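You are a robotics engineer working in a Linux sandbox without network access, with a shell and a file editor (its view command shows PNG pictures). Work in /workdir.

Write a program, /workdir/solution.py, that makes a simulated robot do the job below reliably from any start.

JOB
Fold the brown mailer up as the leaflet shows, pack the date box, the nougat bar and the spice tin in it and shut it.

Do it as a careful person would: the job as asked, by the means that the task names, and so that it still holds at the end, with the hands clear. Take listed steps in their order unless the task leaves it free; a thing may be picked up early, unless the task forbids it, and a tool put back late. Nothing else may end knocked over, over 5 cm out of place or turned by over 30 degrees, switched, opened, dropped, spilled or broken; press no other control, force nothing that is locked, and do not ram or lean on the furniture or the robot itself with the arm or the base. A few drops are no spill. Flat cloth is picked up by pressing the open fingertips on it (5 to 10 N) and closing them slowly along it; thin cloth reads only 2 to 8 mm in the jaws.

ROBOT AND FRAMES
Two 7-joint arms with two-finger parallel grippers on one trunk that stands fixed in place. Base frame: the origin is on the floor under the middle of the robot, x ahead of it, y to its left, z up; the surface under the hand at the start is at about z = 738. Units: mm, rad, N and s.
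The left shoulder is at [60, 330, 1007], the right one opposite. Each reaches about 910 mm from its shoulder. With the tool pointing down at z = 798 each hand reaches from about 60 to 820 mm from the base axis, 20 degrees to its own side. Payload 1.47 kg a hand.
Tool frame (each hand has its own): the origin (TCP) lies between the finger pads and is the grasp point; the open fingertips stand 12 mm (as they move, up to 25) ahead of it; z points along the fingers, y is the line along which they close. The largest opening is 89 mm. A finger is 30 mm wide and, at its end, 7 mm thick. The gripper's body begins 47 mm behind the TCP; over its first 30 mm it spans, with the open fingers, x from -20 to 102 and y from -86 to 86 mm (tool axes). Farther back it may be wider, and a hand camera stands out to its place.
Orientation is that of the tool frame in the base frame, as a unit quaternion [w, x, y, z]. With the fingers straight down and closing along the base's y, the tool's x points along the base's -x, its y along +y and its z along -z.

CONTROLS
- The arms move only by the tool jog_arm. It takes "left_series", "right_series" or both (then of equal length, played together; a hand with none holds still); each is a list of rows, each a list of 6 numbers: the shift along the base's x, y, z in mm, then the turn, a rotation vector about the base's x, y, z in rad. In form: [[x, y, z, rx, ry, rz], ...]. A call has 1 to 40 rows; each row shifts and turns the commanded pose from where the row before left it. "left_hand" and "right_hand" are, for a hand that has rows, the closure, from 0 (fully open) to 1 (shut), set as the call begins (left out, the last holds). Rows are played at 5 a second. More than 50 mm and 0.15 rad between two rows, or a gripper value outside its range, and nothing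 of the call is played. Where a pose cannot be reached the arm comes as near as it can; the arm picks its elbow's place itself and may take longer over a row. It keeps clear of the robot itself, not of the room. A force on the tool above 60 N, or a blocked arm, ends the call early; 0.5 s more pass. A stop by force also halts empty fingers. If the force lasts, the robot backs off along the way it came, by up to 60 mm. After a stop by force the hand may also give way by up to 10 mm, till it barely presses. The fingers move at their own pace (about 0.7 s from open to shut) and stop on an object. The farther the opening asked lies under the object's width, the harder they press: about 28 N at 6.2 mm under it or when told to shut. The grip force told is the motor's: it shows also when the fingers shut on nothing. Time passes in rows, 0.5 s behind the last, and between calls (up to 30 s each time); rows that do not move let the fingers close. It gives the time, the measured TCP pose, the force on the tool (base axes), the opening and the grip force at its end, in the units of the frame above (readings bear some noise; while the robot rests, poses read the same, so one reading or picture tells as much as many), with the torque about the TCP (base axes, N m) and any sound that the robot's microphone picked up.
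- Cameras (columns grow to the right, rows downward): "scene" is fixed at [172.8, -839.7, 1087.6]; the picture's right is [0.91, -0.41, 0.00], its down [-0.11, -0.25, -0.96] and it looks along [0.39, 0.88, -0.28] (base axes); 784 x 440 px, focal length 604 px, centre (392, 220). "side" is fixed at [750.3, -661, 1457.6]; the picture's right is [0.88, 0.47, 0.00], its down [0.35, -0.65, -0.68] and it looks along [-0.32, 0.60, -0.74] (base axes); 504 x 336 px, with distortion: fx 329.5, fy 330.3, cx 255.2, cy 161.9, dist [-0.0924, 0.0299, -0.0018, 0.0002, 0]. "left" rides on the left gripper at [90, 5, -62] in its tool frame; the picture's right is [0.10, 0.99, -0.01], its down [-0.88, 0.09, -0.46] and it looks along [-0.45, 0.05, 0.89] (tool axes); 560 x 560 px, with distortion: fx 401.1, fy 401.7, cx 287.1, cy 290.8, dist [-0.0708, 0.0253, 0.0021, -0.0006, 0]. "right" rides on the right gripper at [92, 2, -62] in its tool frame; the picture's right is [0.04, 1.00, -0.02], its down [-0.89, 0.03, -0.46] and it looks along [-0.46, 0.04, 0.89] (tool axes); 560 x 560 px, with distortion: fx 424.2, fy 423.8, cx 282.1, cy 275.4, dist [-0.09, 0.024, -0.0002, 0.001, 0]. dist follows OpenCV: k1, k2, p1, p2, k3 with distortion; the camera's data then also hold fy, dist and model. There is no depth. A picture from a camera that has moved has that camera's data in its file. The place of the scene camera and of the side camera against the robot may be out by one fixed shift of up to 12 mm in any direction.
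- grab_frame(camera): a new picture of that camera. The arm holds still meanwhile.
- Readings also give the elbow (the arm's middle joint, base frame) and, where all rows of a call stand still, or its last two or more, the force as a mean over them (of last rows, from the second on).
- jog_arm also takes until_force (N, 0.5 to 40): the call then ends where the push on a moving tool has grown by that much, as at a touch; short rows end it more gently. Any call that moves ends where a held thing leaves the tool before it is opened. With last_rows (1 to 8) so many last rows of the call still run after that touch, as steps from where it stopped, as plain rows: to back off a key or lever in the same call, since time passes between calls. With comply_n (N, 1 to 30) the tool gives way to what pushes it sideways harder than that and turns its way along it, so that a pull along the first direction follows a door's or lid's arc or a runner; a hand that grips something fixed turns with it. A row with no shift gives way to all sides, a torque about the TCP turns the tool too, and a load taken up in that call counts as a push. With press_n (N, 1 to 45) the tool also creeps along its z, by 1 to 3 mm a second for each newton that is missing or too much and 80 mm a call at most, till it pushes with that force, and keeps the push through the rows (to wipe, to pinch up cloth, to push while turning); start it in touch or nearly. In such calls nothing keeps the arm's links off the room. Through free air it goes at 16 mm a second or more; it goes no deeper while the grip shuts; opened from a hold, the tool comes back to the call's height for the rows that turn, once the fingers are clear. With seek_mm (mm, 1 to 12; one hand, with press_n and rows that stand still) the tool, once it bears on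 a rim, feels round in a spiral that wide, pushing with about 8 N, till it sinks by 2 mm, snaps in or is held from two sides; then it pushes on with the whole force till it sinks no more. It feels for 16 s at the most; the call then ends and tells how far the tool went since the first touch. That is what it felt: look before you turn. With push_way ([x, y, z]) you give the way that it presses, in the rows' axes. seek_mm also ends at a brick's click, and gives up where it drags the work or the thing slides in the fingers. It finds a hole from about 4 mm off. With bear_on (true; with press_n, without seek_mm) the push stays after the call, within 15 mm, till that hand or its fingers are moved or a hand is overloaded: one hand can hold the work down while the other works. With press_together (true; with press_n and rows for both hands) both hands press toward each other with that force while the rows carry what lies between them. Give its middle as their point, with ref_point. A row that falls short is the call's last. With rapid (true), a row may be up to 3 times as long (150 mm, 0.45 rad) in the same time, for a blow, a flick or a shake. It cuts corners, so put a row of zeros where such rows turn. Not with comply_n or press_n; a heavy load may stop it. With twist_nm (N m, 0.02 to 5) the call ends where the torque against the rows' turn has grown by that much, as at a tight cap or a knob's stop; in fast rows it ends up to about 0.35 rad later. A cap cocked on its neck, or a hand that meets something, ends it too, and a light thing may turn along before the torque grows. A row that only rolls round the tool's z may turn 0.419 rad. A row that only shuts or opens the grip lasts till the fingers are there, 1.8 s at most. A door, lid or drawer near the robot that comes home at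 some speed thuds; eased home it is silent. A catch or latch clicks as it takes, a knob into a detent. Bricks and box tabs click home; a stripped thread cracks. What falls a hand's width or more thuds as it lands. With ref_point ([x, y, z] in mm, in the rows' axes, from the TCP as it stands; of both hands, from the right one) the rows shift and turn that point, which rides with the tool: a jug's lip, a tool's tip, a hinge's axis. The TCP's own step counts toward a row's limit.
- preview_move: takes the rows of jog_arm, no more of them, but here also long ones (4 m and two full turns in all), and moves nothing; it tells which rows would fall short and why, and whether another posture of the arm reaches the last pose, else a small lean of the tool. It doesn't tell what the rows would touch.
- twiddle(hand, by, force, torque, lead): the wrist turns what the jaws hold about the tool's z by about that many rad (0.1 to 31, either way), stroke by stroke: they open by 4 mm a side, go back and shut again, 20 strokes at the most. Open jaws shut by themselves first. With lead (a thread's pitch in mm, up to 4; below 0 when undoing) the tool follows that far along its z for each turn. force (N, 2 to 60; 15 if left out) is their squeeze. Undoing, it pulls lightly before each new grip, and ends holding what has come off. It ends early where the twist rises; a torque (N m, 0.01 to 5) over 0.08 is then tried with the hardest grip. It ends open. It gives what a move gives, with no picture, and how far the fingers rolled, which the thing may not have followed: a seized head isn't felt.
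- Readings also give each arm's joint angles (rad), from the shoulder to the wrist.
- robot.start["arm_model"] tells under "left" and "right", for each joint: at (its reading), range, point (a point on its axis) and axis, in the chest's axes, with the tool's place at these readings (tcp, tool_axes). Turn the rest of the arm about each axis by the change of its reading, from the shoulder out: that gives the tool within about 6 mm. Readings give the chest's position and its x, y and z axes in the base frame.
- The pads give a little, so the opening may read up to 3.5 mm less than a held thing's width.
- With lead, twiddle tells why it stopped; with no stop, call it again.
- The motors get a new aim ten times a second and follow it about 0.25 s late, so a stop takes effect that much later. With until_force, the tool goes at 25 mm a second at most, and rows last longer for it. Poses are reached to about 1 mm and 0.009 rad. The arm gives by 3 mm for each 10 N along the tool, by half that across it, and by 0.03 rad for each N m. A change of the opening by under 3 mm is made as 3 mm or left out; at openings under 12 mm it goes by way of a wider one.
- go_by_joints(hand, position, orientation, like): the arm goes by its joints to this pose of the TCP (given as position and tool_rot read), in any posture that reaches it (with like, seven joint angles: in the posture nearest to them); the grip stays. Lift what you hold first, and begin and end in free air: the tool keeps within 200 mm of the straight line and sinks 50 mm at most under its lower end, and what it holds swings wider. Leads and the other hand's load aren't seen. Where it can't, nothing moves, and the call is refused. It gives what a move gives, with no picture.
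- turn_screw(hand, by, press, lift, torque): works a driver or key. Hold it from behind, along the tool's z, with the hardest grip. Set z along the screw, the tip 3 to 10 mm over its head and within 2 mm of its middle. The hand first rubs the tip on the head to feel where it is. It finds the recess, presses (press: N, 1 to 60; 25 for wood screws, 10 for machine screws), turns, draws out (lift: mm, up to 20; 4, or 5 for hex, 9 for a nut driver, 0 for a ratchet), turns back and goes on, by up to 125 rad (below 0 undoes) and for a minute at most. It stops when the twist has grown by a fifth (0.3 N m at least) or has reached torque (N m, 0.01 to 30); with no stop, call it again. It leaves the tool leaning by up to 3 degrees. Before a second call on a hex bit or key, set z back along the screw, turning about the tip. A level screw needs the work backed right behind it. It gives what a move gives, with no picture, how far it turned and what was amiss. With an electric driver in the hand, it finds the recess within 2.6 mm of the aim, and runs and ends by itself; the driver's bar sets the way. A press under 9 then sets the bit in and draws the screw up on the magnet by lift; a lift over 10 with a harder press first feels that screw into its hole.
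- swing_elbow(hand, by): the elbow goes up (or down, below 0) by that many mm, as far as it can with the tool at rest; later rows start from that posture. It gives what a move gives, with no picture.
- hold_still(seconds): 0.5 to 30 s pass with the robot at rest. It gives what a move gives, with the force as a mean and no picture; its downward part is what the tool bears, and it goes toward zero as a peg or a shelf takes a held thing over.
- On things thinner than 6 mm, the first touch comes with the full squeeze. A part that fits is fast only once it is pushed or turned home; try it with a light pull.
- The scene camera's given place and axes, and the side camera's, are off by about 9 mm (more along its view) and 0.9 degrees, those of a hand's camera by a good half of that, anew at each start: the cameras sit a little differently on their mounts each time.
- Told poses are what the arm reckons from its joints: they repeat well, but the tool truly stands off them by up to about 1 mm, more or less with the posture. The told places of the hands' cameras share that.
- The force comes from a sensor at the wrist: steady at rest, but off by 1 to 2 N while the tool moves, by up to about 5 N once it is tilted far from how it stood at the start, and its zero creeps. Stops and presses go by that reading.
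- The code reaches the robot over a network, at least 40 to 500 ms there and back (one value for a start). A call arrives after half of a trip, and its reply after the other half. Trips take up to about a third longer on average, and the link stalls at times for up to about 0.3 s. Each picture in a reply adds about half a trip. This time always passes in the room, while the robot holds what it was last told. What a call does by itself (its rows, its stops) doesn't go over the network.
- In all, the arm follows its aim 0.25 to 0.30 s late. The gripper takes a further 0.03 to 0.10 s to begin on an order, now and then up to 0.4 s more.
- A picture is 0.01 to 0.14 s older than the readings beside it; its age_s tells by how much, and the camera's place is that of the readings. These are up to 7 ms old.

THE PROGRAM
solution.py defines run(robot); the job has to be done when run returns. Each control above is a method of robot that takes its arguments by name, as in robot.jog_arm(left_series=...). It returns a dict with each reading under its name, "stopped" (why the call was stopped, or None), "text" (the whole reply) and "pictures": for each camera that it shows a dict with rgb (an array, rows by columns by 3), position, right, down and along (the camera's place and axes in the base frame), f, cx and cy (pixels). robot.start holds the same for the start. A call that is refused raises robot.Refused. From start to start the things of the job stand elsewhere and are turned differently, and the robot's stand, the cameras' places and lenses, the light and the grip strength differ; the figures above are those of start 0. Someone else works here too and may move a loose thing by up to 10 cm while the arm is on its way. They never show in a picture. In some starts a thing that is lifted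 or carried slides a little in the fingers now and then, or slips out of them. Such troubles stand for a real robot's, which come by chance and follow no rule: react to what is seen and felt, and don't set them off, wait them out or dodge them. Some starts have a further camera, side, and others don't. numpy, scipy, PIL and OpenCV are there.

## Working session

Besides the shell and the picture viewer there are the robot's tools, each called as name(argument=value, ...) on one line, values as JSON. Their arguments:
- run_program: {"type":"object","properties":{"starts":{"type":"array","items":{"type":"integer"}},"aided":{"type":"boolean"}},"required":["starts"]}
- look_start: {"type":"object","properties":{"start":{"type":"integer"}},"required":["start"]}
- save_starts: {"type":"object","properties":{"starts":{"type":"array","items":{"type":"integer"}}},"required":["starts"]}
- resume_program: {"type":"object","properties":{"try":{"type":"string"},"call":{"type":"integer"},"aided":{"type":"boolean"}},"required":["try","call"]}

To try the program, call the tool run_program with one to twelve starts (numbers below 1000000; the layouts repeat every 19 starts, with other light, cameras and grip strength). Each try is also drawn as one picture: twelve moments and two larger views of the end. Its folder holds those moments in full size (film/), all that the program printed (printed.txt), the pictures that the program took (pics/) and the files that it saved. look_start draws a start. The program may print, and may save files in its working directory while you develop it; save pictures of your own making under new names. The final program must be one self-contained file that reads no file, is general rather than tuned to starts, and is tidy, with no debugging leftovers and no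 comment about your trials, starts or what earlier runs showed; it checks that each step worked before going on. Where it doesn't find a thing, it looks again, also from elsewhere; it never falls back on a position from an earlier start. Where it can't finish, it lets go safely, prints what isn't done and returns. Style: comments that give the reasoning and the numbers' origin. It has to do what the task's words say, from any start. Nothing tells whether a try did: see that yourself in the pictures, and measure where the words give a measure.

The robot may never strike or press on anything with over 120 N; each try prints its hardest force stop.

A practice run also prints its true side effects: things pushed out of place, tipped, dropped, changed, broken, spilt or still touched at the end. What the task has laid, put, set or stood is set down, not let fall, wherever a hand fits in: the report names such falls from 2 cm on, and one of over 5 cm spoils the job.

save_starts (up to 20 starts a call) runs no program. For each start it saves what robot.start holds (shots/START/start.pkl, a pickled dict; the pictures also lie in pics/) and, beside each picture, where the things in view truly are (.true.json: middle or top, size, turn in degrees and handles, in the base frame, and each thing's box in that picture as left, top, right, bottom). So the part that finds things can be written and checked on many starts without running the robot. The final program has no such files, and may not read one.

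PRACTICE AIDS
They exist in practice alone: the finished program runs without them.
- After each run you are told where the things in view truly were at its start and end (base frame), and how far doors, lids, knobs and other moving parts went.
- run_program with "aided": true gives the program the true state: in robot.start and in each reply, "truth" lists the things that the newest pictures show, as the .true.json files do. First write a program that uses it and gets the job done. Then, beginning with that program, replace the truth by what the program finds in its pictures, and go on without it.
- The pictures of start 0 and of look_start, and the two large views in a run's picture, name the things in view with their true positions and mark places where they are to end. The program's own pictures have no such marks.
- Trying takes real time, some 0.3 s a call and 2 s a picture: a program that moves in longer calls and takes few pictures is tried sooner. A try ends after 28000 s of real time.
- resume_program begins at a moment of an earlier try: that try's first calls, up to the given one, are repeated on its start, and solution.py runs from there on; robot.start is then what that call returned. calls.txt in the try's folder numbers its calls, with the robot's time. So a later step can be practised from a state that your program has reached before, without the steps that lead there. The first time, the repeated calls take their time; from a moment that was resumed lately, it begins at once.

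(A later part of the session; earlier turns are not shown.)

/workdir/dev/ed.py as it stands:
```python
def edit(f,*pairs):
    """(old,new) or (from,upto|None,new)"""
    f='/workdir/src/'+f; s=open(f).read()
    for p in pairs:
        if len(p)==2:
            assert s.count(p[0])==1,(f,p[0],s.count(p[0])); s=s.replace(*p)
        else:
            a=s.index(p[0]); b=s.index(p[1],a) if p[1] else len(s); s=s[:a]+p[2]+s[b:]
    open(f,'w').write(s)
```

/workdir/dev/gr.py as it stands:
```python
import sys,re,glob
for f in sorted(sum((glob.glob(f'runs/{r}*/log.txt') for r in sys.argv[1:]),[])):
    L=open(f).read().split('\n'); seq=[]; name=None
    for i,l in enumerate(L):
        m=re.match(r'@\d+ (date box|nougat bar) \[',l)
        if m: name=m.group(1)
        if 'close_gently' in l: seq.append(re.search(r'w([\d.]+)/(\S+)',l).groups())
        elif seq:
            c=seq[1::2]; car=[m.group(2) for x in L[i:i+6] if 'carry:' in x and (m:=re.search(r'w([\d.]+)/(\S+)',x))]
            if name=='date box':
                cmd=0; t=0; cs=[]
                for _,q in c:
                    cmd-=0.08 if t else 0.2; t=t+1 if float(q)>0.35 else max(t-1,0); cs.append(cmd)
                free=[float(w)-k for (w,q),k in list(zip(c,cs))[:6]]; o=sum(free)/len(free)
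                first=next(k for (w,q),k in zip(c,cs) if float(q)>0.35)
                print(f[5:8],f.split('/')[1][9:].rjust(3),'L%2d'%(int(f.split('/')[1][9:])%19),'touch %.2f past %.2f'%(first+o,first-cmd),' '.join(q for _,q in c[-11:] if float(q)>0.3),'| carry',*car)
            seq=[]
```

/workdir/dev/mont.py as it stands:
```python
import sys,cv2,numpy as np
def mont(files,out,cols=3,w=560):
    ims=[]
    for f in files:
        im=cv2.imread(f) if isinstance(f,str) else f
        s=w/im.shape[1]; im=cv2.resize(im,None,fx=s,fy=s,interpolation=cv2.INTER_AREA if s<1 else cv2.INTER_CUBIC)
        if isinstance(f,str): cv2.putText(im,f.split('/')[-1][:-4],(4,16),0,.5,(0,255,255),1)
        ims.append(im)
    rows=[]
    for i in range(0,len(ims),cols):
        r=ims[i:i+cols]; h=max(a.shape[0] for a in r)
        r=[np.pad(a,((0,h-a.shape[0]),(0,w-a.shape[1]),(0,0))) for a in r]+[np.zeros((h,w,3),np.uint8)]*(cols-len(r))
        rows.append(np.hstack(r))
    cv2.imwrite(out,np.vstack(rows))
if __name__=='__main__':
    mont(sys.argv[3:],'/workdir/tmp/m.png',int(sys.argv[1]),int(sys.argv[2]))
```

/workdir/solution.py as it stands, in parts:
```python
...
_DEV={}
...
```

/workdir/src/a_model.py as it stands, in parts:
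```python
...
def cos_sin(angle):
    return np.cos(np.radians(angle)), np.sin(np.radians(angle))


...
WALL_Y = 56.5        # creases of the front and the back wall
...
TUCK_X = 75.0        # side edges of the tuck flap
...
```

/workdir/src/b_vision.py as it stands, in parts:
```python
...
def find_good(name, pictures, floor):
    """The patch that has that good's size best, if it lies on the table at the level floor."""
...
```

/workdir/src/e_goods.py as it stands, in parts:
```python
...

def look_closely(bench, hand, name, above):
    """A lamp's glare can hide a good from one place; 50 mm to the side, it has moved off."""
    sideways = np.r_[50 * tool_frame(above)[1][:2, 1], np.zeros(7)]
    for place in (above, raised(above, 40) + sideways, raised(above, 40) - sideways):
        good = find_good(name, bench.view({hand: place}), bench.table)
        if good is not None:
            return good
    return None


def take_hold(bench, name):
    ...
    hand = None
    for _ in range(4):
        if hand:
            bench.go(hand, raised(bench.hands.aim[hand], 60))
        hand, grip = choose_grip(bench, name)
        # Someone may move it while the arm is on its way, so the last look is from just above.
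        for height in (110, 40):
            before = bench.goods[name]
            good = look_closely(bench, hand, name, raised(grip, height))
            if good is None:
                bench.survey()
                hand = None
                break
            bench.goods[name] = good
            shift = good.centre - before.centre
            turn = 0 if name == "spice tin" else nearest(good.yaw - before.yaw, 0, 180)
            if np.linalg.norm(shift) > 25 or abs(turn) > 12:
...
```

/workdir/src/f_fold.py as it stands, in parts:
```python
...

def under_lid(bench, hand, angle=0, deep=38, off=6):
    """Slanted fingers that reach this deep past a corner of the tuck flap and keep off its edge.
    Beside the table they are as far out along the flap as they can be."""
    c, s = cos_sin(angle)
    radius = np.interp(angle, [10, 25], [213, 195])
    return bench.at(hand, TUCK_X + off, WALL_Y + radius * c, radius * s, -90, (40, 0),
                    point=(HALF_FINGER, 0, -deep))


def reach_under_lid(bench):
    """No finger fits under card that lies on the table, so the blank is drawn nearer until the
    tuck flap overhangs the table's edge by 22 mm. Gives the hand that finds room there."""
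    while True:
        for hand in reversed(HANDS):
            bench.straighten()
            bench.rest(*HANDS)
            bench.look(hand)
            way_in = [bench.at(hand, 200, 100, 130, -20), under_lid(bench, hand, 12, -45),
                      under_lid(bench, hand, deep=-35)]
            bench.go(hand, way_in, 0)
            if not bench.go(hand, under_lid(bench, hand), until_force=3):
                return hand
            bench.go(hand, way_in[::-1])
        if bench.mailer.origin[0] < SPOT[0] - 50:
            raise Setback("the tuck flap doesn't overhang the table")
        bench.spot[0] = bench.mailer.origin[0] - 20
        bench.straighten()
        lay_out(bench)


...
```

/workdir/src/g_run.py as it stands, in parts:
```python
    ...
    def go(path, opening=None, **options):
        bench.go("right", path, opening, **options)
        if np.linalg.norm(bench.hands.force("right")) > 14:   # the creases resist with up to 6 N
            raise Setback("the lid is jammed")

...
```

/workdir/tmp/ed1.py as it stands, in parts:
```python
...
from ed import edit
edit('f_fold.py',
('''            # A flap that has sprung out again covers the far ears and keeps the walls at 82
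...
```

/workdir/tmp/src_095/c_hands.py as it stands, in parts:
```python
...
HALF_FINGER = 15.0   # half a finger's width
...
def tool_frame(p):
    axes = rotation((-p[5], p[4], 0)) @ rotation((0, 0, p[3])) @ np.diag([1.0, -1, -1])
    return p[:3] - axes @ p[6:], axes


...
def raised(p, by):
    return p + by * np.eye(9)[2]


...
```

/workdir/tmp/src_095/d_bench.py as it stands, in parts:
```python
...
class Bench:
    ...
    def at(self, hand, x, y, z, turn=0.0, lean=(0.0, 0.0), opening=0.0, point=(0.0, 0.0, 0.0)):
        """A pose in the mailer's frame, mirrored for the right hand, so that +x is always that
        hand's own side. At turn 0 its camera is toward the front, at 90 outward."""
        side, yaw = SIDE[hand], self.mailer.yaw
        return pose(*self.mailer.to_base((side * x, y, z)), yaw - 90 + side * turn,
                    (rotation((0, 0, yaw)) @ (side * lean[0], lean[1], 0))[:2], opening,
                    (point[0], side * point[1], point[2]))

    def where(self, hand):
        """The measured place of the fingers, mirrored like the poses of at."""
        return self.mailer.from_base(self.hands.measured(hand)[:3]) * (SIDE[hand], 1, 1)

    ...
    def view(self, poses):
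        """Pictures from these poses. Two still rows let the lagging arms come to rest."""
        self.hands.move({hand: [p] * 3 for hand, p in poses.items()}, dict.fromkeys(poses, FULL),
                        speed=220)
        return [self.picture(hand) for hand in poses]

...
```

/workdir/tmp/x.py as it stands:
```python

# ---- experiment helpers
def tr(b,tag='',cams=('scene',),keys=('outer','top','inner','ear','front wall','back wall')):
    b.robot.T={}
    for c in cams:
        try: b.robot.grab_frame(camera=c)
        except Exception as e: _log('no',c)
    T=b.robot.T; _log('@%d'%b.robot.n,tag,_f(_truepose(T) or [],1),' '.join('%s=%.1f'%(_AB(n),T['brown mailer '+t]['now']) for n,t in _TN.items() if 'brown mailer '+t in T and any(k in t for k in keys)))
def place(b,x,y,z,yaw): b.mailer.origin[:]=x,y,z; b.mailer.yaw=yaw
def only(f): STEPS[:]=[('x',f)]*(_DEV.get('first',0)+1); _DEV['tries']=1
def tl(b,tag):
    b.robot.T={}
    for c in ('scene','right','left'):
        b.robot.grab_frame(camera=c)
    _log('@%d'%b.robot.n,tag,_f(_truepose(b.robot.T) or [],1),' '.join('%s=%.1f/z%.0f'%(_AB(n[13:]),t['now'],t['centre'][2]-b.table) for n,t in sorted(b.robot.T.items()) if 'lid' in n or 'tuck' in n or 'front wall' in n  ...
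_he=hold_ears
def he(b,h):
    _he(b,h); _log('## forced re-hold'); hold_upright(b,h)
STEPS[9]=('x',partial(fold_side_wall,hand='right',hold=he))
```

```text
truly, at the start (base frame, mm): brown mailer middle [603.0, -1.0, 741.0], turned 118.0 degrees; date box middle [678.0, -285.0, 749.0], turned 113.0 degrees; brown mailer inside top [599.0, -3.0, 743.0], turned 118.0 degrees; nougat bar middle [632.0, 299.0, 748.0], turned -14.0 degrees; spice tin middle [572.0, -286.0, 749.0], turned -118.0 degrees; brown mailer right inner wall middle [515.0, 161.0, 741.0], turned to 0.0 degrees (shut 90.0, open 0.0); brown mailer right wall top middle [530.0, 133.0, 741.0], turned to 0.0 degrees (shut 90.0, open 0.0); brown mailer right back ear middle [475.0, 58.0, 741.0], turned to 0.0 degrees (shut 90.0, open 0.0); brown mailer right outer wall middle [545.0, 105.0, 741.0], turned to -0.0 degrees (shut 90.0, open 0.0); brown mailer tuck flap middle [383.0, -120.0, 741.0], turned to -0.0 degrees (shut 90.0, open 0.0); brown mailer left lid wing middle [501.0, -170.0, 741.0], turned to 0.0 degrees (shut 90.0, open 0.0); brown mailer right lid wing middle [405.0, 7.0, 741.0], turned to 0.0 degrees (shut 90.0, open 0.0); brown mailer lid middle [453.0, -81.0, 741.0], turned to -0.0 degrees (shut 90.0, open 0.0); brown mailer right front ear middle [623.0, 138.0, 741.0], turned to -0.0 degrees (shut 90.0, open 0.0); brown mailer left back ear middle [582.0, -140.0, 741.0], turned to 0.0 degrees (shut 90.0, open 0.0); brown mailer back wall middle [527.0, -42.0, 741.0], turned to -0.0 degrees (shut 90.0, open 0.0)
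truly, at the end (base frame, mm): brown mailer middle [517.0, 16.0, 741.0], turned 93.0 degrees; date box middle [486.0, 11.0, 752.0], turned 93.0 degrees; brown mailer inside top [513.0, 16.0, 743.0], turned 93.0 degrees; nougat bar middle [537.0, 17.0, 751.0], turned -87.0 degrees; spice tin middle [508.0, 15.0, 770.0], turned -143.0 degrees; brown mailer left wall top middle [521.0, -72.0, 800.0], turned to 87.8 degrees (shut 90.0, open 0.0); brown mailer right wall top middle [513.0, 103.0, 799.0], turned to 88.9 degrees (shut 90.0, open 0.0); brown mailer left outer wall middle [522.0, -75.0, 771.0], turned to 89.5 degrees (shut 90.0, open 0.0); brown mailer right front ear middle [545.0, 105.0, 769.0], turned to 89.5 degrees (shut 90.0, open 0.0); brown mailer left front ear middle [553.0, -70.0, 769.0], turned to 89.5 degrees (shut 90.0, open 0.0); brown mailer right outer wall middle [512.0, 107.0, 771.0], turned to 89.5 degrees (shut 90.0, open 0.0); brown mailer left inner wall middle [521.0, -68.0, 771.0], turned to 91.5 degrees (shut 90.0, open 0.0); brown mailer left lid wing middle [521.0, -63.0, 776.0], turned to 90.3 degrees (shut 90.0, open 0.0); brown mailer right inner wall middle [513.0, 100.0, 771.0], turned to 90.3 degrees (shut 90.0, open 0.0); brown mailer right lid wing middle [513.0, 95.0, 776.0], turned to 91.1 degrees (shut 90.0, open 0.0); brown mailer left back ear middle [490.0, -73.0, 769.0], turned to 89.5 degrees (shut 90.0, open 0.0)
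truly, parts that move: brown mailer right inner wall turns from 90 (shut) to 0 (open) degrees: 0 at the start, 0 to 109.4 on the way, 90.3 at the end; brown mailer right wall top turns from 90 (shut) to 0 (open) degrees: 0 at the start, -0.3 to 99 on the way, 88.9 at the end; brown mailer right back ear turns from 90 (shut) to 0 (open) degrees: 0 at the start, 0 to 149.9 on the way, 89.5 at the end; brown mailer right outer wall turns from 90 (shut) to 0 (open) degrees: -0 at the start, -0.8 to 90.5 on the way, 89.5 at the end; brown mailer tuck flap turns from 90 (shut) to 0 (open) degrees: -0 at the start, -0 to 116.1 on the way, 88.3 at the end; brown mailer left lid wing turns from 90 (shut) to 0 (open) degrees: 0 at the start, -0.1 to 153.4 on the way, 90.3 at the end; brown mailer right lid wing turns from 90 (shut) to 0 (open) degrees: 0 at the start, 0 to 153.5 on the way, 91.1 at the end; brown mailer lid turns from 90 (shut) to 0 (open) degrees: -0 at the start, -70.5 to 91.3 on the way, 91.3 at the end
Setback while trying to pack the nougat bar: the grip is too slack for carrying
The mailer is folded, packed and shut.

start 139: the program ran to its end; ended at 1713 s after 981 calls; force stops 0; side effects: none; picture: runs/095_start139/film.png
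truly, at the start (base frame, mm): brown mailer middle [457.0, -199.0, 734.0], turned -104.0 degrees; date box middle [783.0, -395.0, 741.0], turned -21.0 degrees; brown mailer inside top [461.0, -200.0, 735.0], turned -104.0 degrees; nougat bar middle [568.0, 219.0, 741.0], turned -138.0 degrees; spice tin middle [551.0, -430.0, 742.0], turned 22.0 degrees; brown mailer left inner wall middle [503.0, -21.0, 734.0], turned to 0.0 degrees (shut 90.0, open 0.0); brown mailer left wall top middle [495.0, -52.0, 734.0], turned to 0.0 degrees (shut 90.0, open 0.0); brown mailer right inner wall middle [411.0, -378.0, 734.0], turned to 0.0 degrees (shut 90.0, open 0.0); brown mailer right back ear middle [510.0, -329.0, 734.0], turned to 0.0 degrees (shut 90.0, open 0.0); brown mailer right wall top middle [419.0, -347.0, 734.0], turned to 0.0 degrees (shut 90.0, open 0.0); brown mailer left outer wall middle [487.0, -83.0, 734.0], turned to -0.0 degrees (shut 90.0, open 0.0); brown mailer right outer wall middle [427.0, -315.0, 734.0], turned to -0.0 degrees (shut 90.0, open 0.0); brown mailer right lid wing middle [597.0, -339.0, 734.0], turned to 0.0 degrees (shut 90.0, open 0.0); brown mailer left back ear middle [566.0, -111.0, 734.0], turned to 0.0 degrees (shut 90.0, open 0.0); brown mailer left front ear middle [403.0, -70.0, 734.0], turned to -0.0 degrees (shut 90.0, open 0.0); brown mailer left lid wing middle [647.0, -144.0, 734.0], turned to 0.0 degrees (shut 90.0, open 0.0)
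truly, at the end (base frame, mm): brown mailer middle [505.0, 14.0, 734.0], turned 92.0 degrees; date box middle [474.0, 9.0, 744.0], turned -89.0 degrees; brown mailer inside top [501.0, 14.0, 735.0], turned 92.0 degrees; nougat bar middle [524.0, 10.0, 744.0], turned 91.0 degrees; spice tin middle [494.0, 13.0, 763.0], turned 25.0 degrees; brown mailer left wall top middle [507.0, -73.0, 792.0], turned to 90.9 degrees (shut 90.0, open 0.0); brown mailer right wall top middle [502.0, 102.0, 792.0], turned to 87.9 degrees (shut 90.0, open 0.0); brown mailer left front ear middle [539.0, -72.0, 762.0], turned to 89.5 degrees (shut 90.0, open 0.0); brown mailer left outer wall middle [508.0, -77.0, 763.0], turned to 89.5 degrees (shut 90.0, open 0.0); brown mailer right front ear middle [534.0, 103.0, 762.0], turned to 89.5 degrees (shut 90.0, open 0.0); brown mailer right outer wall middle [502.0, 105.0, 763.0], turned to 89.5 degrees (shut 90.0, open 0.0); brown mailer left lid wing middle [507.0, -65.0, 768.0], turned to 88.9 degrees (shut 90.0, open 0.0); brown mailer left inner wall middle [507.0, -69.0, 763.0], turned to 88.4 degrees (shut 90.0, open 0.0); brown mailer right inner wall middle [502.0, 98.0, 763.0], turned to 91.4 degrees (shut 90.0, open 0.0); brown mailer right lid wing middle [502.0, 94.0, 768.0], turned to 89.7 degrees (shut 90.0, open 0.0); brown mailer left back ear middle [476.0, -74.0, 761.0], turned to 89.5 degrees (shut 90.0, open 0.0)
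truly, parts that move: brown mailer left inner wall turns from 90 (shut) to 0 (open) degrees: 0 at the start, 0 to 109.3 on the way, 88.4 at the end; brown mailer left wall top turns from 90 (shut) to 0 (open) degrees: 0 at the start, -0.4 to 99.3 on the way, 90.9 at the end; brown mailer right inner wall turns from 90 (shut) to 0 (open) degrees: 0 at the start, 0 to 109.2 on the way, 91.4 at the end; brown mailer right back ear turns from 90 (shut) to 0 (open) degrees: 0 at the start, -0.1 to 149.8 on the way, 89.5 at the end; brown mailer right wall top turns from 90 (shut) to 0 (open) degrees: 0 at the start, -0.3 to 98.5 on the way, 87.9 at the end; brown mailer left outer wall turns from 90 (shut) to 0 (open) degrees: -0 at the start, -0 to 90.4 on the way, 89.5 at the end; brown mailer right outer wall turns from 90 (shut) to 0 (open) degrees: -0 at the start, -0.7 to 90.4 on the way, 89.5 at the end; brown mailer right lid wing turns from 90 (shut) to 0 (open) degrees: 0 at the start, 0 to 151.3 on the way, 89.7 at the end
Setback while trying to lay the blank out: the nougat bar isn't between the fingers
The mailer is folded, packed and shut.

start 148: the program ran to its end; ended at 1611 s after 791 calls; force stops 0; side effects: none; picture: runs/095_start148/film.png
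truly, at the start (base frame, mm): brown mailer middle [510.0, -46.0, 748.0], turned -64.0 degrees; date box middle [406.0, 309.0, 756.0], turned -52.0 degrees; brown mailer inside top [513.0, -45.0, 750.0], turned -64.0 degrees; nougat bar middle [736.0, -181.0, 755.0], turned -129.0 degrees; spice tin middle [538.0, -383.0, 756.0], turned -127.0 degrees; brown mailer left inner wall middle [430.0, 119.0, 748.0], turned to 0.0 degrees (shut 90.0, open 0.0); brown mailer left wall top middle [443.0, 91.0, 748.0], turned to 0.0 degrees (shut 90.0, open 0.0); brown mailer left front ear middle [385.0, 18.0, 748.0], turned to -0.0 degrees (shut 90.0, open 0.0); brown mailer left outer wall middle [458.0, 62.0, 748.0], turned to -0.0 degrees (shut 90.0, open 0.0); brown mailer right front ear middle [483.0, -184.0, 748.0], turned to -0.0 degrees (shut 90.0, open 0.0); brown mailer left back ear middle [537.0, 91.0, 748.0], turned to 0.0 degrees (shut 90.0, open 0.0); brown mailer front wall middle [433.0, -83.0, 748.0], turned to 0.0 degrees (shut 90.0, open 0.0); brown mailer right outer wall middle [562.0, -154.0, 748.0], turned to -0.0 degrees (shut 90.0, open 0.0); brown mailer right wall top middle [576.0, -184.0, 748.0], turned to 0.0 degrees (shut 90.0, open 0.0); brown mailer right inner wall middle [590.0, -212.0, 748.0], turned to 0.0 degrees (shut 90.0, open 0.0); brown mailer back wall middle [587.0, -9.0, 748.0], turned to -0.0 degrees (shut 90.0, open 0.0)
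truly, at the end (base frame, mm): brown mailer middle [511.0, 5.0, 748.0], turned 87.0 degrees; date box middle [485.0, 9.0, 759.0], turned -93.0 degrees; brown mailer inside top [507.0, 5.0, 750.0], turned 87.0 degrees; nougat bar middle [534.0, 3.0, 758.0], turned -93.0 degrees; spice tin middle [502.0, 4.0, 777.0], turned -128.0 degrees; brown mailer right wall top middle [516.0, 93.0, 806.0], turned to 89.9 degrees (shut 90.0, open 0.0); brown mailer left wall top middle [506.0, -82.0, 806.0], turned to 90.1 degrees (shut 90.0, open 0.0); brown mailer left front ear middle [538.0, -84.0, 776.0], turned to 89.5 degrees (shut 90.0, open 0.0); brown mailer right outer wall middle [517.0, 96.0, 777.0], turned to 89.5 degrees (shut 90.0, open 0.0); brown mailer right front ear middle [548.0, 91.0, 776.0], turned to 89.5 degrees (shut 90.0, open 0.0); brown mailer left outer wall middle [505.0, -86.0, 777.0], turned to 89.5 degrees (shut 90.0, open 0.0); brown mailer right inner wall middle [516.0, 89.0, 778.0], turned to 89.4 degrees (shut 90.0, open 0.0); brown mailer right lid wing middle [515.0, 83.0, 783.0], turned to 93.3 degrees (shut 90.0, open 0.0); brown mailer left inner wall middle [506.0, -78.0, 778.0], turned to 89.2 degrees (shut 90.0, open 0.0); brown mailer left lid wing middle [506.0, -74.0, 783.0], turned to 90.7 degrees (shut 90.0, open 0.0); brown mailer right back ear middle [485.0, 95.0, 775.0], turned to 89.5 degrees (shut 90.0, open 0.0)
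truly, parts that move: brown mailer left inner wall turns from 90 (shut) to 0 (open) degrees: 0 at the start, 0 to 108.5 on the way, 89.2 at the end; brown mailer left wall top turns from 90 (shut) to 0 (open) degrees: 0 at the start, -0.3 to 99.5 on the way, 90.1 at the end; brown mailer left front ear turns from 90 (shut) to 0 (open) degrees: -0 at the start, -0.8 to 153 on the way, 89.5 at the end; brown mailer left outer wall turns from 90 (shut) to 0 (open) degrees: -0 at the start, -0 to 90.4 on the way, 89.5 at the end; brown mailer right front ear turns from 90 (shut) to 0 (open) degrees: -0 at the start, -0.7 to 154.2 on the way, 89.5 at the end; brown mailer left back ear turns from 90 (shut) to 0 (open) degrees: 0 at the start, 0 to 151.1 on the way, 89.5 at the end; brown mailer front wall turns from 90 (shut) to 0 (open) degrees: 0 at the start, 0 to 128.8 on the way, 89.3 at the end; brown mailer right outer wall turns from 90 (shut) to 0 (open) degrees: -0 at the start, -0.7 to 90.5 on the way, 89.5 at the end
The mailer is folded, packed and shut.

start 134: the program ran to its end; ended at 556 s after 333 calls; force stops 0; side effects: none; picture: runs/095_start134/film.png
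truly, at the start (base frame, mm): brown mailer middle [469.0, 206.0, 747.0], turned -30.0 degrees; date box middle [834.0, -16.0, 754.0], turned -46.0 degrees; brown mailer inside top [471.0, 209.0, 748.0], turned -30.0 degrees; nougat bar middle [423.0, 543.0, 754.0], turned 79.0 degrees; spice tin middle [584.0, -13.0, 754.0], turned -34.0 degrees; brown mailer left lid wing middle [466.0, 403.0, 747.0], turned to 0.0 degrees (shut 90.0, open 0.0); brown mailer right front ear middle [525.0, 77.0, 747.0], turned to -0.0 degrees (shut 90.0, open 0.0); brown mailer left back ear middle [413.0, 334.0, 747.0], turned to 0.0 degrees (shut 90.0, open 0.0); brown mailer tuck flap middle [592.0, 423.0, 747.0], turned to -0.0 degrees (shut 90.0, open 0.0); brown mailer lid middle [553.0, 353.0, 747.0], turned to -0.0 degrees (shut 90.0, open 0.0); brown mailer back wall middle [511.0, 280.0, 747.0], turned to -0.0 degrees (shut 90.0, open 0.0); brown mailer front wall middle [427.0, 131.0, 747.0], turned to 0.0 degrees (shut 90.0, open 0.0); brown mailer right wall top middle [602.0, 130.0, 747.0], turned to 0.0 degrees (shut 90.0, open 0.0); brown mailer right inner wall middle [629.0, 115.0, 747.0], turned to 0.0 degrees (shut 90.0, open 0.0); brown mailer right outer wall middle [573.0, 146.0, 747.0], turned to -0.0 degrees (shut 90.0, open 0.0); brown mailer left outer wall middle [365.0, 265.0, 747.0], turned to -0.0 degrees (shut 90.0, open 0.0)
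truly, at the end (base frame, mm): brown mailer middle [520.0, 0.0, 747.0], turned 90.0 degrees; date box middle [834.0, -16.0, 754.0], turned -46.0 degrees; brown mailer inside top [516.0, 0.0, 748.0], turned 90.0 degrees; nougat bar middle [423.0, 543.0, 754.0], turned 79.0 degrees; spice tin middle [707.0, -261.0, 754.0], turned -17.0 degrees; brown mailer right inner wall middle [521.0, 185.0, 747.0], turned to 0.0 degrees (shut 90.0, open 0.0); brown mailer left inner wall middle [520.0, -184.0, 747.0], turned to 0.0 degrees (shut 90.0, open 0.0); brown mailer right wall top middle [521.0, 153.0, 747.0], turned to 0.0 degrees (shut 90.0, open 0.0); brown mailer left wall top middle [520.0, -152.0, 747.0], turned to 0.0 degrees (shut 90.0, open 0.0); brown mailer right outer wall middle [521.0, 120.0, 747.0], turned to 0.0 degrees (shut 90.0, open 0.0); brown mailer left outer wall middle [520.0, -120.0, 747.0], turned to -0.0 degrees (shut 90.0, open 0.0); brown mailer right front ear middle [605.0, 112.0, 747.0], turned to 0.1 degrees (shut 90.0, open 0.0); brown mailer left front ear middle [604.0, -112.0, 747.0], turned to 0.0 degrees (shut 90.0, open 0.0); brown mailer right back ear middle [436.0, 113.0, 747.0], turned to 0.0 degrees (shut 90.0, open 0.0); brown mailer left back ear middle [436.0, -112.0, 747.0], turned to 0.0 degrees (shut 90.0, open 0.0); brown mailer right lid wing middle [350.0, 102.0, 747.0], turned to 0.1 degrees (shut 90.0, open 0.0)
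truly, parts that move: brown mailer left lid wing turns from 90 (shut) to 0 (open) degrees: 0 at the start, 0 to 0 on the way, 0 at the end; brown mailer right front ear turns from 90 (shut) to 0 (open) degrees: -0 at the start, -0 to 0.1 on the way, 0.1 at the end; brown mailer left back ear turns from 90 (shut) to 0 (open) degrees: 0 at the start, 0 to 0 on the way, 0 at the end; brown mailer tuck flap turns from 90 (shut) to 0 (open) degrees: -0 at the start, -0 to -0 on the way, 0 at the end; brown mailer lid turns from 90 (shut) to 0 (open) degrees: -0 at the start, -0 to -0 on the way, 0 at the end; brown mailer back wall turns from 90 (shut) to 0 (open) degrees: -0 at the start, -0 to -0 on the way, -0 at the end; brown mailer front wall turns from 90 (shut) to 0 (open) degrees: 0 at the start, 0 to 0 on the way, 0 at the end; brown mailer right wall top turns from 90 (shut) to 0 (open) degrees: 0 at the start, 0 to 0 on the way, 0 at the end
Setback while trying to lay the blank out: the date box isn't where it was seen
Setback while trying to lay the blank out: the date box isn't where it was seen
Setback while trying to lay the blank out: the date box isn't where it was seen
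Setback while trying to lay the blank out: the date box isn't where it was seen
Not done: lay the blank out; measure the blank; lift the lid's edge; lift the front wall's edge; fold up the front and the back wall; fold in the right ears; fold in the left ears; raise the left outer wall; fold the right side wall; fold the left side wall; fold the tuck flap and the left wing; fold the right wing and lean the lid back; pack the date box; pack the nougat bar; pack the spice tin; shut the lid

start 135: the program ran to its end; ended at 1642 s after 937 calls; force stops 0; side effects: none; picture: runs/095_start135/film.png
truly, at the start (base frame, mm): brown mailer middle [453.0, -156.0, 736.0], turned -68.0 degrees; date box middle [678.0, -286.0, 744.0], turned -138.0 degrees; brown mailer inside top [457.0, -155.0, 738.0], turned -68.0 degrees; nougat bar middle [700.0, 283.0, 743.0], turned 36.0 degrees; spice tin middle [420.0, -398.0, 744.0], turned 11.0 degrees; brown mailer left back ear middle [488.0, -20.0, 736.0], turned to 0.0 degrees (shut 90.0, open 0.0); brown mailer left lid wing middle [572.0, 2.0, 736.0], turned to 0.0 degrees (shut 90.0, open 0.0); brown mailer left inner wall middle [383.0, 14.0, 736.0], turned to 0.0 degrees (shut 90.0, open 0.0); brown mailer left wall top middle [395.0, -15.0, 736.0], turned to 0.0 degrees (shut 90.0, open 0.0); brown mailer left outer wall middle [407.0, -45.0, 736.0], turned to -0.0 degrees (shut 90.0, open 0.0); brown mailer back wall middle [532.0, -124.0, 736.0], turned to -0.0 degrees (shut 90.0, open 0.0); brown mailer lid middle [610.0, -92.0, 736.0], turned to -0.0 degrees (shut 90.0, open 0.0); brown mailer right front ear middle [418.0, -292.0, 736.0], turned to -0.0 degrees (shut 90.0, open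 0.0); brown mailer right wall top middle [511.0, -297.0, 736.0], turned to 0.0 degrees (shut 90.0, open 0.0); brown mailer right inner wall middle [523.0, -327.0, 736.0], turned to 0.0 degrees (shut 90.0, open 0.0); brown mailer right outer wall middle [499.0, -267.0, 736.0], turned to -0.0 degrees (shut 90.0, open 0.0)
truly, at the end (base frame, mm): brown mailer middle [509.0, 10.0, 736.0], turned 89.0 degrees; date box middle [480.0, 13.0, 747.0], turned -91.0 degrees; brown mailer inside top [505.0, 10.0, 738.0], turned 89.0 degrees; nougat bar middle [528.0, 11.0, 746.0], turned 88.0 degrees; spice tin middle [499.0, 12.0, 765.0], turned -6.0 degrees; brown mailer left wall top middle [507.0, -78.0, 794.0], turned to 91.4 degrees (shut 90.0, open 0.0); brown mailer right wall top middle [511.0, 98.0, 794.0], turned to 89.7 degrees (shut 90.0, open 0.0); brown mailer left front ear middle [539.0, -78.0, 764.0], turned to 89.5 degrees (shut 90.0, open 0.0); brown mailer left outer wall middle [507.0, -81.0, 765.0], turned to 89.5 degrees (shut 90.0, open 0.0); brown mailer right front ear middle [543.0, 97.0, 764.0], turned to 89.5 degrees (shut 90.0, open 0.0); brown mailer right outer wall middle [511.0, 101.0, 765.0], turned to 89.5 degrees (shut 90.0, open 0.0); brown mailer left lid wing middle [507.0, -70.0, 771.0], turned to 88.9 degrees (shut 90.0, open 0.0); brown mailer right lid wing middle [510.0, 90.0, 771.0], turned to 89.5 degrees (shut 90.0, open 0.0); brown mailer left inner wall middle [507.0, -74.0, 765.0], turned to 87.9 degrees (shut 90.0, open 0.0); brown mailer right inner wall middle [511.0, 94.0, 766.0], turned to 89.6 degrees (shut 90.0, open 0.0); brown mailer right back ear middle [480.0, 98.0, 763.0], turned to 89.5 degrees (shut 90.0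, open 0.0)
truly, parts that move: brown mailer left back ear turns from 90 (shut) to 0 (open) degrees: 0 at the start, -0.2 to 150.5 on the way, 89.5 at the end; brown mailer left lid wing turns from 90 (shut) to 0 (open) degrees: 0 at the start, -0.2 to 150.2 on the way, 88.9 at the end; brown mailer left inner wall turns from 90 (shut) to 0 (open) degrees: 0 at the start, 0 to 103.1 on the way, 87.9 at the end; brown mailer left wall top turns from 90 (shut) to 0 (open) degrees: 0 at the start, -0.3 to 98.9 on the way, 91.4 at the end; brown mailer left outer wall turns from 90 (shut) to 0 (open) degrees: -0 at the start, -0.2 to 90 on the way, 89.5 at the end; brown mailer back wall turns from 90 (shut) to 0 (open) degrees: -0 at the start, -0 to 130.4 on the way, 91.2 at the end; brown mailer lid turns from 90 (shut) to 0 (open) degrees: -0 at the start, -70.6 to 91.1 on the way, 91.1 at the end; brown mailer right front ear turns from 90 (shut) to 0 (open) degrees: -0 at the start, -0.1 to 151.9 on the way, 89.5 at the end
Setback while trying to pack the date box: the grip is too slack for carrying
The mailer is folded, packed and shut.
```

```bash
cd /workdir
grep -E "OOR" runs/095_start143/log.txt | cut -c1-230 | head -4; grep -E "reach_under" runs/095_start143/log.txt | grep -v "/" | cut -c1-110 | head -14; python dev/gr.py 095 | cut -c1-170 | tail -34
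```

```text
 214 reach_under_lid:1175 t405 R[-125.3 251.7 75.5]F[1 -0 0]w0.0/23 right hand OOR: row 28 (row 28: joint 4 at its end (1 is at the shoulder); short by 13.0 mm and 0.105 rad)
 226 reach_under_lid:1175 t437 R[-124.7 251.2 74.5]F[1 -0 -0]w0.0/22 right hand OOR: row 28 (row 28: the arm would meet the robot's body; short by 13.0 mm and 0.105 rad)
 238 reach_under_lid:1175 t469 R[-125.6 251.3 74.9]F[1 -0 -0]w0.0/23 right hand OOR: row 28 (row 28: the arm would meet the robot's body; short by 13.0 mm and 0.105 rad)
 250 reach_under_lid:1175 t504 R[-124.4 251.4 75.2]F[1 -0 -0]w0.0/23 right hand OOR: row 28 (row 28: the arm would meet the robot's body; short by 13.0 mm and 0.105 rad)
095 119 L 5 touch 45.15 past 2.00 1.7 1 2.2 0.6 1.6 0.7 1.2 0.4 1.8 2.1 | carry 2.1 2.6
095 119 L 5 touch 44.60 past 0.72 1.4 0.8 2.6 0.8 1.6 0.6 1.5 0.7 1.6 2.3 | carry 2.6 2.6
095 123 L 9 touch 45.20 past 1.56 1.1 0.6 1.2 1.7 0.9 1.8 0.8 2 | carry 2 1.1
095 126 L12 touch 43.38 past 0.80 1.9 0.7 1.4 0.8 2.1 0.7 2.2 1 1.6 1 1.4 | carry 2.2 2
095 126 L12 touch 45.20 past 1.60 1.8 1.2 0.4 1.4 0.6 1.8 1 1.1 0.6 1.9 | carry 1.7 2.3
095 130 L16 touch 48.27 past 4.60 1.1 0.9 1.7 0.9 1 0.9 1.4 1.2 1.5 | carry 0.8
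095 130 L16 touch 47.30 past 3.88 1.3 0.6 1.1 1.4 0.9 1.4 1.2 | carry 0.8 0.9
095 130 L16 touch 46.87 past 4.96 0.9 1 1.8 0.8 1.3 0.8 1.2 0.6 1.6 0.8 1.7 | carry 1.1 1
095 131 L17 touch 44.40 past 0.72 1.5 0.5 2.5 0.4 2.4 2.9 2.9 2.6 2.7 2.5 | carry 2.5 3
095 135 L 2 touch 43.17 past 2.68 1.4 0.4 0.4 0.5 0.9 1.6 0.6 1.4 0.7 1.2 | carry 0.4
095 135 L 2 touch 45.30 past 2.12 0.9 1.1 0.5 0.6 0.8 0.9 0.6 1 1.3 0.7 1.1 | carry 1 1
095 139 L 6 touch 45.10 past 1.96 1 1.4 0.7 1.4 1 0.9 1.8 1.1 1.6 | carry 2.7 1.7
095 139 L 6 touch 44.37 past 0.80 2 0.4 1.4 0.8 1.6 0.7 1.7 1.8 0.4 1.5 | carry 1.5 2
095 148 L15 touch 48.30 past 5.24 1.9 2.2 0.7 2.4 0.5 2.5 2.2 2.9 3 | carry 2.7 3.2
095 148 L15 touch 45.23 past 1.88 2.2 2 2 0.6 1.6 1.6 0.6 1.9 | carry 1.5 1.3
```

```bash
cd /workdir && dev/st 095_start134 1 1 130 | head -16; python dev/pl.py 095_start134 3 400 $(dev/st 095_start134 1 1 | grep "date box None" | head -3 | sed -E 's/^@([0-9]+).*/\1/')
```

```text
== 1 lay the blank out (try 1) call 141 t266
 142 survey:713 t270 L[448.2 -0.3 401.7]F[-0 0 -0]w88.8/0.2 R[-452.9 -0.4 402.1]F[-0 -0 0]w88.8/0.1 
 145 survey:713 t273 L[168.0 0.2 402.0]F[-0 0 0]w88.8/0.1 R[-173.1 -0.7 402.3]F[-0 -0 -0]w88.8/0 
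@147 date box [831 -16 133 116 52] 
@147 nougat bar [419 549 79 96 31] 
@147 spice tin [708 -259 48 51 51] 
@147 survey [519.6 1.5 745.5 90.0]  sh[0.72] 
 148 lay_out:1112 t276 L[257.5 19.7 342.0]F[-0 0 -0]w88.8/0.1 R[-263.8 19.8 342.4]F[-0 -0 0]w88.8/0.1 
 149 look_closely:835 t282 L[-12.7 -306.3 130.8]F[-1 1 1]w88.8/0 
@150 date box [835 -14 134 115 47] 
 151 look_closely:835 t284 L[-11.6 -309.8 60.2]F[-1 0 1]w88.8/0.1 
@152 date box None 
 153 look_closely:835 t285 L[-45.6 -273.4 100.7]F[-1 1 1]w88.8/0.1 
@154 date box None 
 155 look_closely:835 t287 L[22.6 -345.4 100.6]F[-1 1 2]w88.8/0 
@156 date box None 
```

View /workdir/tmp/m.png

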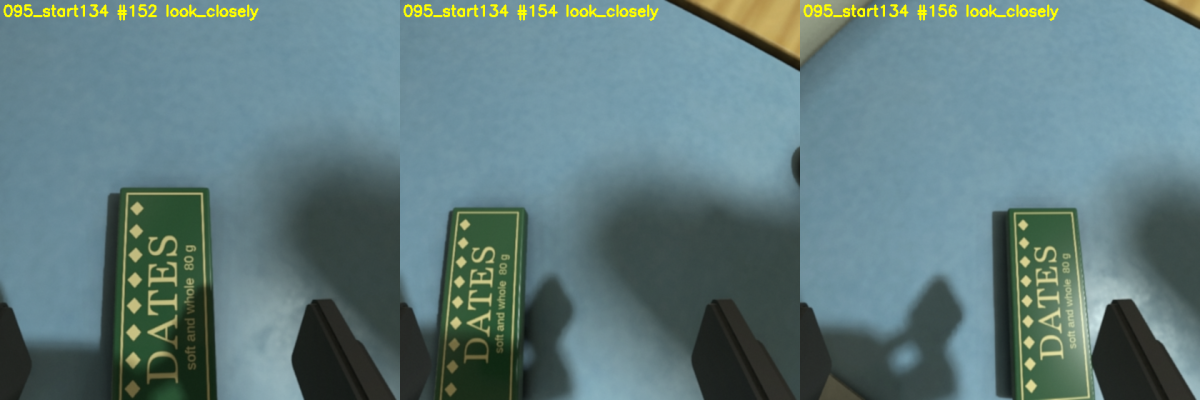

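```bash
cd /workdir && cat > tmp/e.py <<'E'
import sys; sys.path.insert(0,'dev')
from ed import edit
edit('e_goods.py',
('def look_closely','        if good is not None:\n            return good','''def look_closely(bench, hand, name, grip, height):
    """The hand backs off along its fingers, so that it has the whole good in view even if it
    leans. A lamp's glare can hide a good from one place; 50 mm to the side, it has moved off."""
    _, across, along = tool_frame(grip)[1].T
    for sideways, higher in ((0, 0), (50, 40), (-50, 40), (0, 70)):
        shift = (height + higher) * along / along[2] + sideways * across
        good = find_good(name, bench.view({hand: grip + np.r_[shift, np.zeros(6)]}), bench.table)
'''),
('look_closely(bench, hand, name, raised(grip, height))','look_closely(bench, hand, name, grip, height)'))
E
python tmp/e.py; for d in runs/095_start143 runs/092_start12[258]; do echo $d; grep -E "reach_under_lid:.*touch|^@.*look" $d/log.txt | grep -B1 touch | grep -v "^--" | sed -E 's/stopped.*//; s/sh\[.*//; s/reach_under_lid:[0-9]+ t[0-9]+//' | paste - - ; done; ls dev
```

```text
runs/095_start143
@135 look [519.3 -0.5 742.3 89.8]  	 137  R[-103.6 273.1 9.9]F[0 1 2]w0.0/20 
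@144 look [519.0 0.2 742.3 89.9]  	 146  L[106.5 270.0 9.8]F[-1 1 0]w0.0/23 
@174 look [500.5 0.0 742.3 90.2]  	 176  R[-94.6 270.3 -3.6]F[0 -0 4]w0.0/22 
@183 look [500.3 0.4 742.3 90.2]  	 185  L[70.9 270.8 -34.4]F[0 2 2]w0.0/22 
runs/092_start122
@73 look [520.5 0.4 733.8 89.7]  	 75  R[-69.5 273.4 -36.4]F[0 2 0]w0.0/23 
@79 look [519.8 0.4 733.8 89.8]  	 81  L[104.7 272.4 9.3]F[0 1 1]w0.0/23 
runs/092_start125
@180 look [520.8 -0.6 738.2 90.0]  	 182  R[-96.1 272.1 -3.4]F[-0 -1 1]w0.0/18 
runs/092_start128
@93 look [522.4 0.2 750.2 90.0]  	 95  R[-104.9 270.1 5.2]F[0 1 0]w0.0/23 
@99 look [522.3 -0.3 750.2 90.1]  	 101  L[70.2 273.8 -29.8]F[-0 1 2]w0.0/22 
@131 look [505.2 -0.3 750.2 91.1]  	 133  R[-71.0 271.0 -34.6]F[0 1 1]w0.0/23 
cam.py
ed.py
gr.py
hook.py
jt.py
lf
lg
ls
mk
mont.py
pl.py
sc.py
sim.py
sl
sm
ss
st
stand.py
tg.py
xl
xlib.py
xp.py
```

```bash
cd /workdir && cat > tmp/e.py <<'E'
import sys; sys.path.insert(0,'dev')
from ed import edit
edit('f_fold.py',
('def under_lid','def reach_under_lid','''def under_lid(bench, hand, angle=0, deep=28, off=6):
    """Slanted fingers that reach this deep past a corner of the tuck flap and keep off its edge.
    Beside the table they are as far out along the flap as they can be. On the way in they slant
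    less, or the wrist would come too near the shoulder."""
    c, s = cos_sin(angle)
    radius = np.interp(angle, [10, 25], [213, 195])
    return bench.at(hand, TUCK_X + off, WALL_Y + radius * c, radius * s, -90,
                    (22 if deep < 0 else 40, 0), point=(HALF_FINGER, 0, -deep))


'''),
('''            if not bench.go(hand, under_lid(bench, hand), until_force=3):
                return hand
''','''            bench.go(hand, under_lid(bench, hand), until_force=3)
            if bench.where(hand)[2] < 6:
                return hand
'''),
('under_lid(bench, hand, deep=-35)','under_lid(bench, hand, deep=-25)'))
E
python tmp/e.py; grep -E "reach_under_lid:.*touch" runs/092_start124/log.txt | cut -c1-80; grep -E "^==" runs/095_start143/log.txt | tail -4; cat > tmp/x1.py <<'E'
_DEV['state']['origin'][0]=482; _DEV['call']=223
E
cat dev/xp.py tmp/x1.py > tmp/x.py; dev/mk first=3 run=095_start143 extra=tmp/x.py; dev/st 095_start139 1 0 120 | grep -B3 -A3 -m1 "^##" | head -5; dev/st 095_start139 1 0 120 | grep -E "nougat" | tail -4; dev/st 095_start139 1 0 120 | grep close_gently | tail -124 | awk 'NR%2==0' | sed -E 's/.*w//' | tr -d '\n' | cut -c1-900
```

```text
 145 reach_under_lid:1158 t238 R[-108.8 271.3 10.3]F[-1 1 2]w0.0/23 stopped in r
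 151 reach_under_lid:1158 t256 L[107.0 271.5 9.8]F[1 -0 -1]w0.0/19 stopped in ro
 204 reach_under_lid:1158 t359 R[-94.4 269.7 -2.8]F[-1 1 5]w0.0/20 stopped in ro
 210 reach_under_lid:1158 t380 L[71.5 270.1 -32.5]F[2 1 0]w0.0/22 stopped in row
== 3 lift the lid's edge (try 0) call 132 t219
== 3 lift the lid's edge (try 1) call 222 t424
== 3 lift the lid's edge (try 2) call 234 t457
== 3 lift the lid's edge (try 3) call 246 t490
resume at call 132
 196 close_gently:820/grip t234 L[-432.8 0.1 8.9]F[0 0 0]w21.6/0.1 
 197 close_gently:819/grip t235 L[-432.7 0.1 8.9]F[0 0 0]w24.8/0.1 
 198 close_gently:820/grip t236 L[-432.7 0.1 8.9]F[0 0 0]w21.6/0 
## Setback while trying to lay the blank out: the nougat bar isn't between the fingers
 199 ease_off:589 t238 L[-432.7 0.1 9.9]F[0 0 0]w40.0/0 
@29 nougat bar [567 219 41 94 31] 
@32 nougat bar [567 220 42 93 32] 
@34 nougat bar [568 220 41 92 31] 
## Setback while trying to lay the blank out: the nougat bar isn't between the fingers
30.8/0.1 30.8/0 30.8/0.1 30.8/0 30.8/0 30.8/0.1 30.0/0.1 30.0/0 30.0/0.1 30.0/0.1 30.0/0.1 30.0/0.1 30.0/0.1 28.8/0 28.8/0 28.8/0 28.8/0 28.8/0 28.8/0 28.0/0.1 28.0/0 28.0/0.1 28.0/0.1 28.0/0.1 28.0/0.1 28.0/0.1 26.8/0 26.8/0.1 26.8/0.1 26.8/0 26.8/0 26.8/0.1 26.8/0 26.0/0 26.0/0 26.0/0.1 26.0/0 26.0/0 26.0/0 24.8/0.1 24.8/0.1 24.8/0 24.8/0.1 24.8/0.1 24.8/0 24.8/0.2 24.0/0 24.0/0.1 24.0/0 24.0/0 23.6/0 23.6/0 23.6/0.1 22.8/0 22.8/0 22.8/0 22.8/0 22.8/0.1 22.8/0 21.6/0.1 21.6/0.1 21.6/0 
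```

resume_program(try="095_start143", call=222)

```text
start 143: the program ran to its end; ended at 1683 s after 584 calls; force stops 0; side effects: none; picture: runs/096_start143/film.png
truly, at the start (base frame, mm): brown mailer middle [449.0, -32.0, 744.0], turned 169.0 degrees; date box middle [589.0, -384.0, 751.0], turned 119.0 degrees; brown mailer inside top [448.0, -36.0, 745.0], turned 169.0 degrees; nougat bar middle [487.0, 230.0, 751.0], turned 127.0 degrees; spice tin middle [440.0, -409.0, 752.0], turned -105.0 degrees; brown mailer right front ear middle [356.0, 72.0, 744.0], turned to -0.0 degrees (shut 90.0, open 0.0); brown mailer front wall middle [466.0, 51.0, 744.0], turned to 0.0 degrees (shut 90.0, open 0.0); brown mailer tuck flap middle [400.0, -277.0, 744.0], turned to -0.0 degrees (shut 90.0, open 0.0); brown mailer lid middle [415.0, -199.0, 744.0], turned to -0.0 degrees (shut 90.0, open 0.0); brown mailer right outer wall middle [331.0, -9.0, 744.0], turned to -0.0 degrees (shut 90.0, open 0.0); brown mailer right wall top middle [300.0, -2.0, 744.0], turned to -0.0 degrees (shut 90.0, open 0.0); brown mailer left lid wing middle [514.0, -219.0, 744.0], turned to 0.0 degrees (shut 90.0, open 0.0); brown mailer right inner wall middle [269.0, 4.0, 744.0], turned to -0.0 degrees (shut 90.0, open 0.0); brown mailer right lid wing middle [317.0, -179.0, 744.0], turned to 0.0 degrees (shut 90.0, open 0.0); brown mailer back wall middle [432.0, -116.0, 744.0], turned to -0.0 degrees (shut 90.0, open 0.0); brown mailer left back ear middle [542.0, -137.0, 744.0], turned to 0.0 degrees (shut 90.0, open 0.0)
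truly, at the end (base frame, mm): brown mailer middle [479.0, 3.0, 744.0], turned 90.0 degrees; date box middle [450.0, 0.0, 754.0], turned 90.0 degrees; brown mailer inside top [475.0, 2.0, 745.0], turned 90.0 degrees; nougat bar middle [501.0, 3.0, 754.0], turned 90.0 degrees; spice tin middle [467.0, 3.0, 773.0], turned -104.0 degrees; brown mailer left wall top middle [480.0, -85.0, 802.0], turned to 89.0 degrees (shut 90.0, open 0.0); brown mailer right wall top middle [478.0, 90.0, 802.0], turned to 88.8 degrees (shut 90.0, open 0.0); brown mailer left front ear middle [512.0, -85.0, 772.0], turned to 89.5 degrees (shut 90.0, open 0.0); brown mailer right front ear middle [510.0, 90.0, 772.0], turned to 89.5 degrees (shut 90.0, open 0.0); brown mailer left outer wall middle [480.0, -89.0, 773.0], turned to 89.5 degrees (shut 90.0, open 0.0); brown mailer right outer wall middle [478.0, 94.0, 773.0], turned to 89.5 degrees (shut 90.0, open 0.0); brown mailer left inner wall middle [480.0, -81.0, 774.0], turned to 90.3 degrees (shut 90.0, open 0.0); brown mailer left lid wing middle [479.0, -76.0, 778.0], turned to 93.4 degrees (shut 90.0, open 0.0); brown mailer right inner wall middle [478.0, 86.0, 774.0], turned to 90.5 degrees (shut 90.0, open 0.0); brown mailer right lid wing middle [478.0, 81.0, 778.0], turned to 92.9 degrees (shut 90.0, open 0.0); brown mailer left back ear middle [449.0, -85.0, 771.0], turned to 89.5 degrees (shut 90.0, open 0.0)
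truly, parts that move: brown mailer right front ear turns from 90 (shut) to 0 (open) degrees: -0 at the start, -0.8 to 151.8 on the way, 89.5 at the end; brown mailer front wall turns from 90 (shut) to 0 (open) degrees: 0 at the start, 0 to 127.6 on the way, 89.3 at the end; brown mailer tuck flap turns from 90 (shut) to 0 (open) degrees: -0 at the start, -0 to 116.6 on the way, 88.3 at the end; brown mailer lid turns from 90 (shut) to 0 (open) degrees: -0 at the start, -72.5 to 91.2 on the way, 91.2 at the end; brown mailer right outer wall turns from 90 (shut) to 0 (open) degrees: -0 at the start, -0.2 to 90.4 on the way, 89.5 at the end; brown mailer right wall top turns from 90 (shut) to 0 (open) degrees: -0 at the start, -0.3 to 99.4 on the way, 88.8 at the end; brown mailer left lid wing turns from 90 (shut) to 0 (open) degrees: 0 at the start, -0.2 to 157.1 on the way, 93.4 at the end; brown mailer right inner wall turns from 90 (shut) to 0 (open) degrees: -0 at the start, -0 to 108 on the way, 90.5 at the end
Setback while trying to lift the lid's edge: a pose is out of reach
Setback while trying to lift the lid's edge: a pose is out of reach
The mailer is folded, packed and shut.
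```

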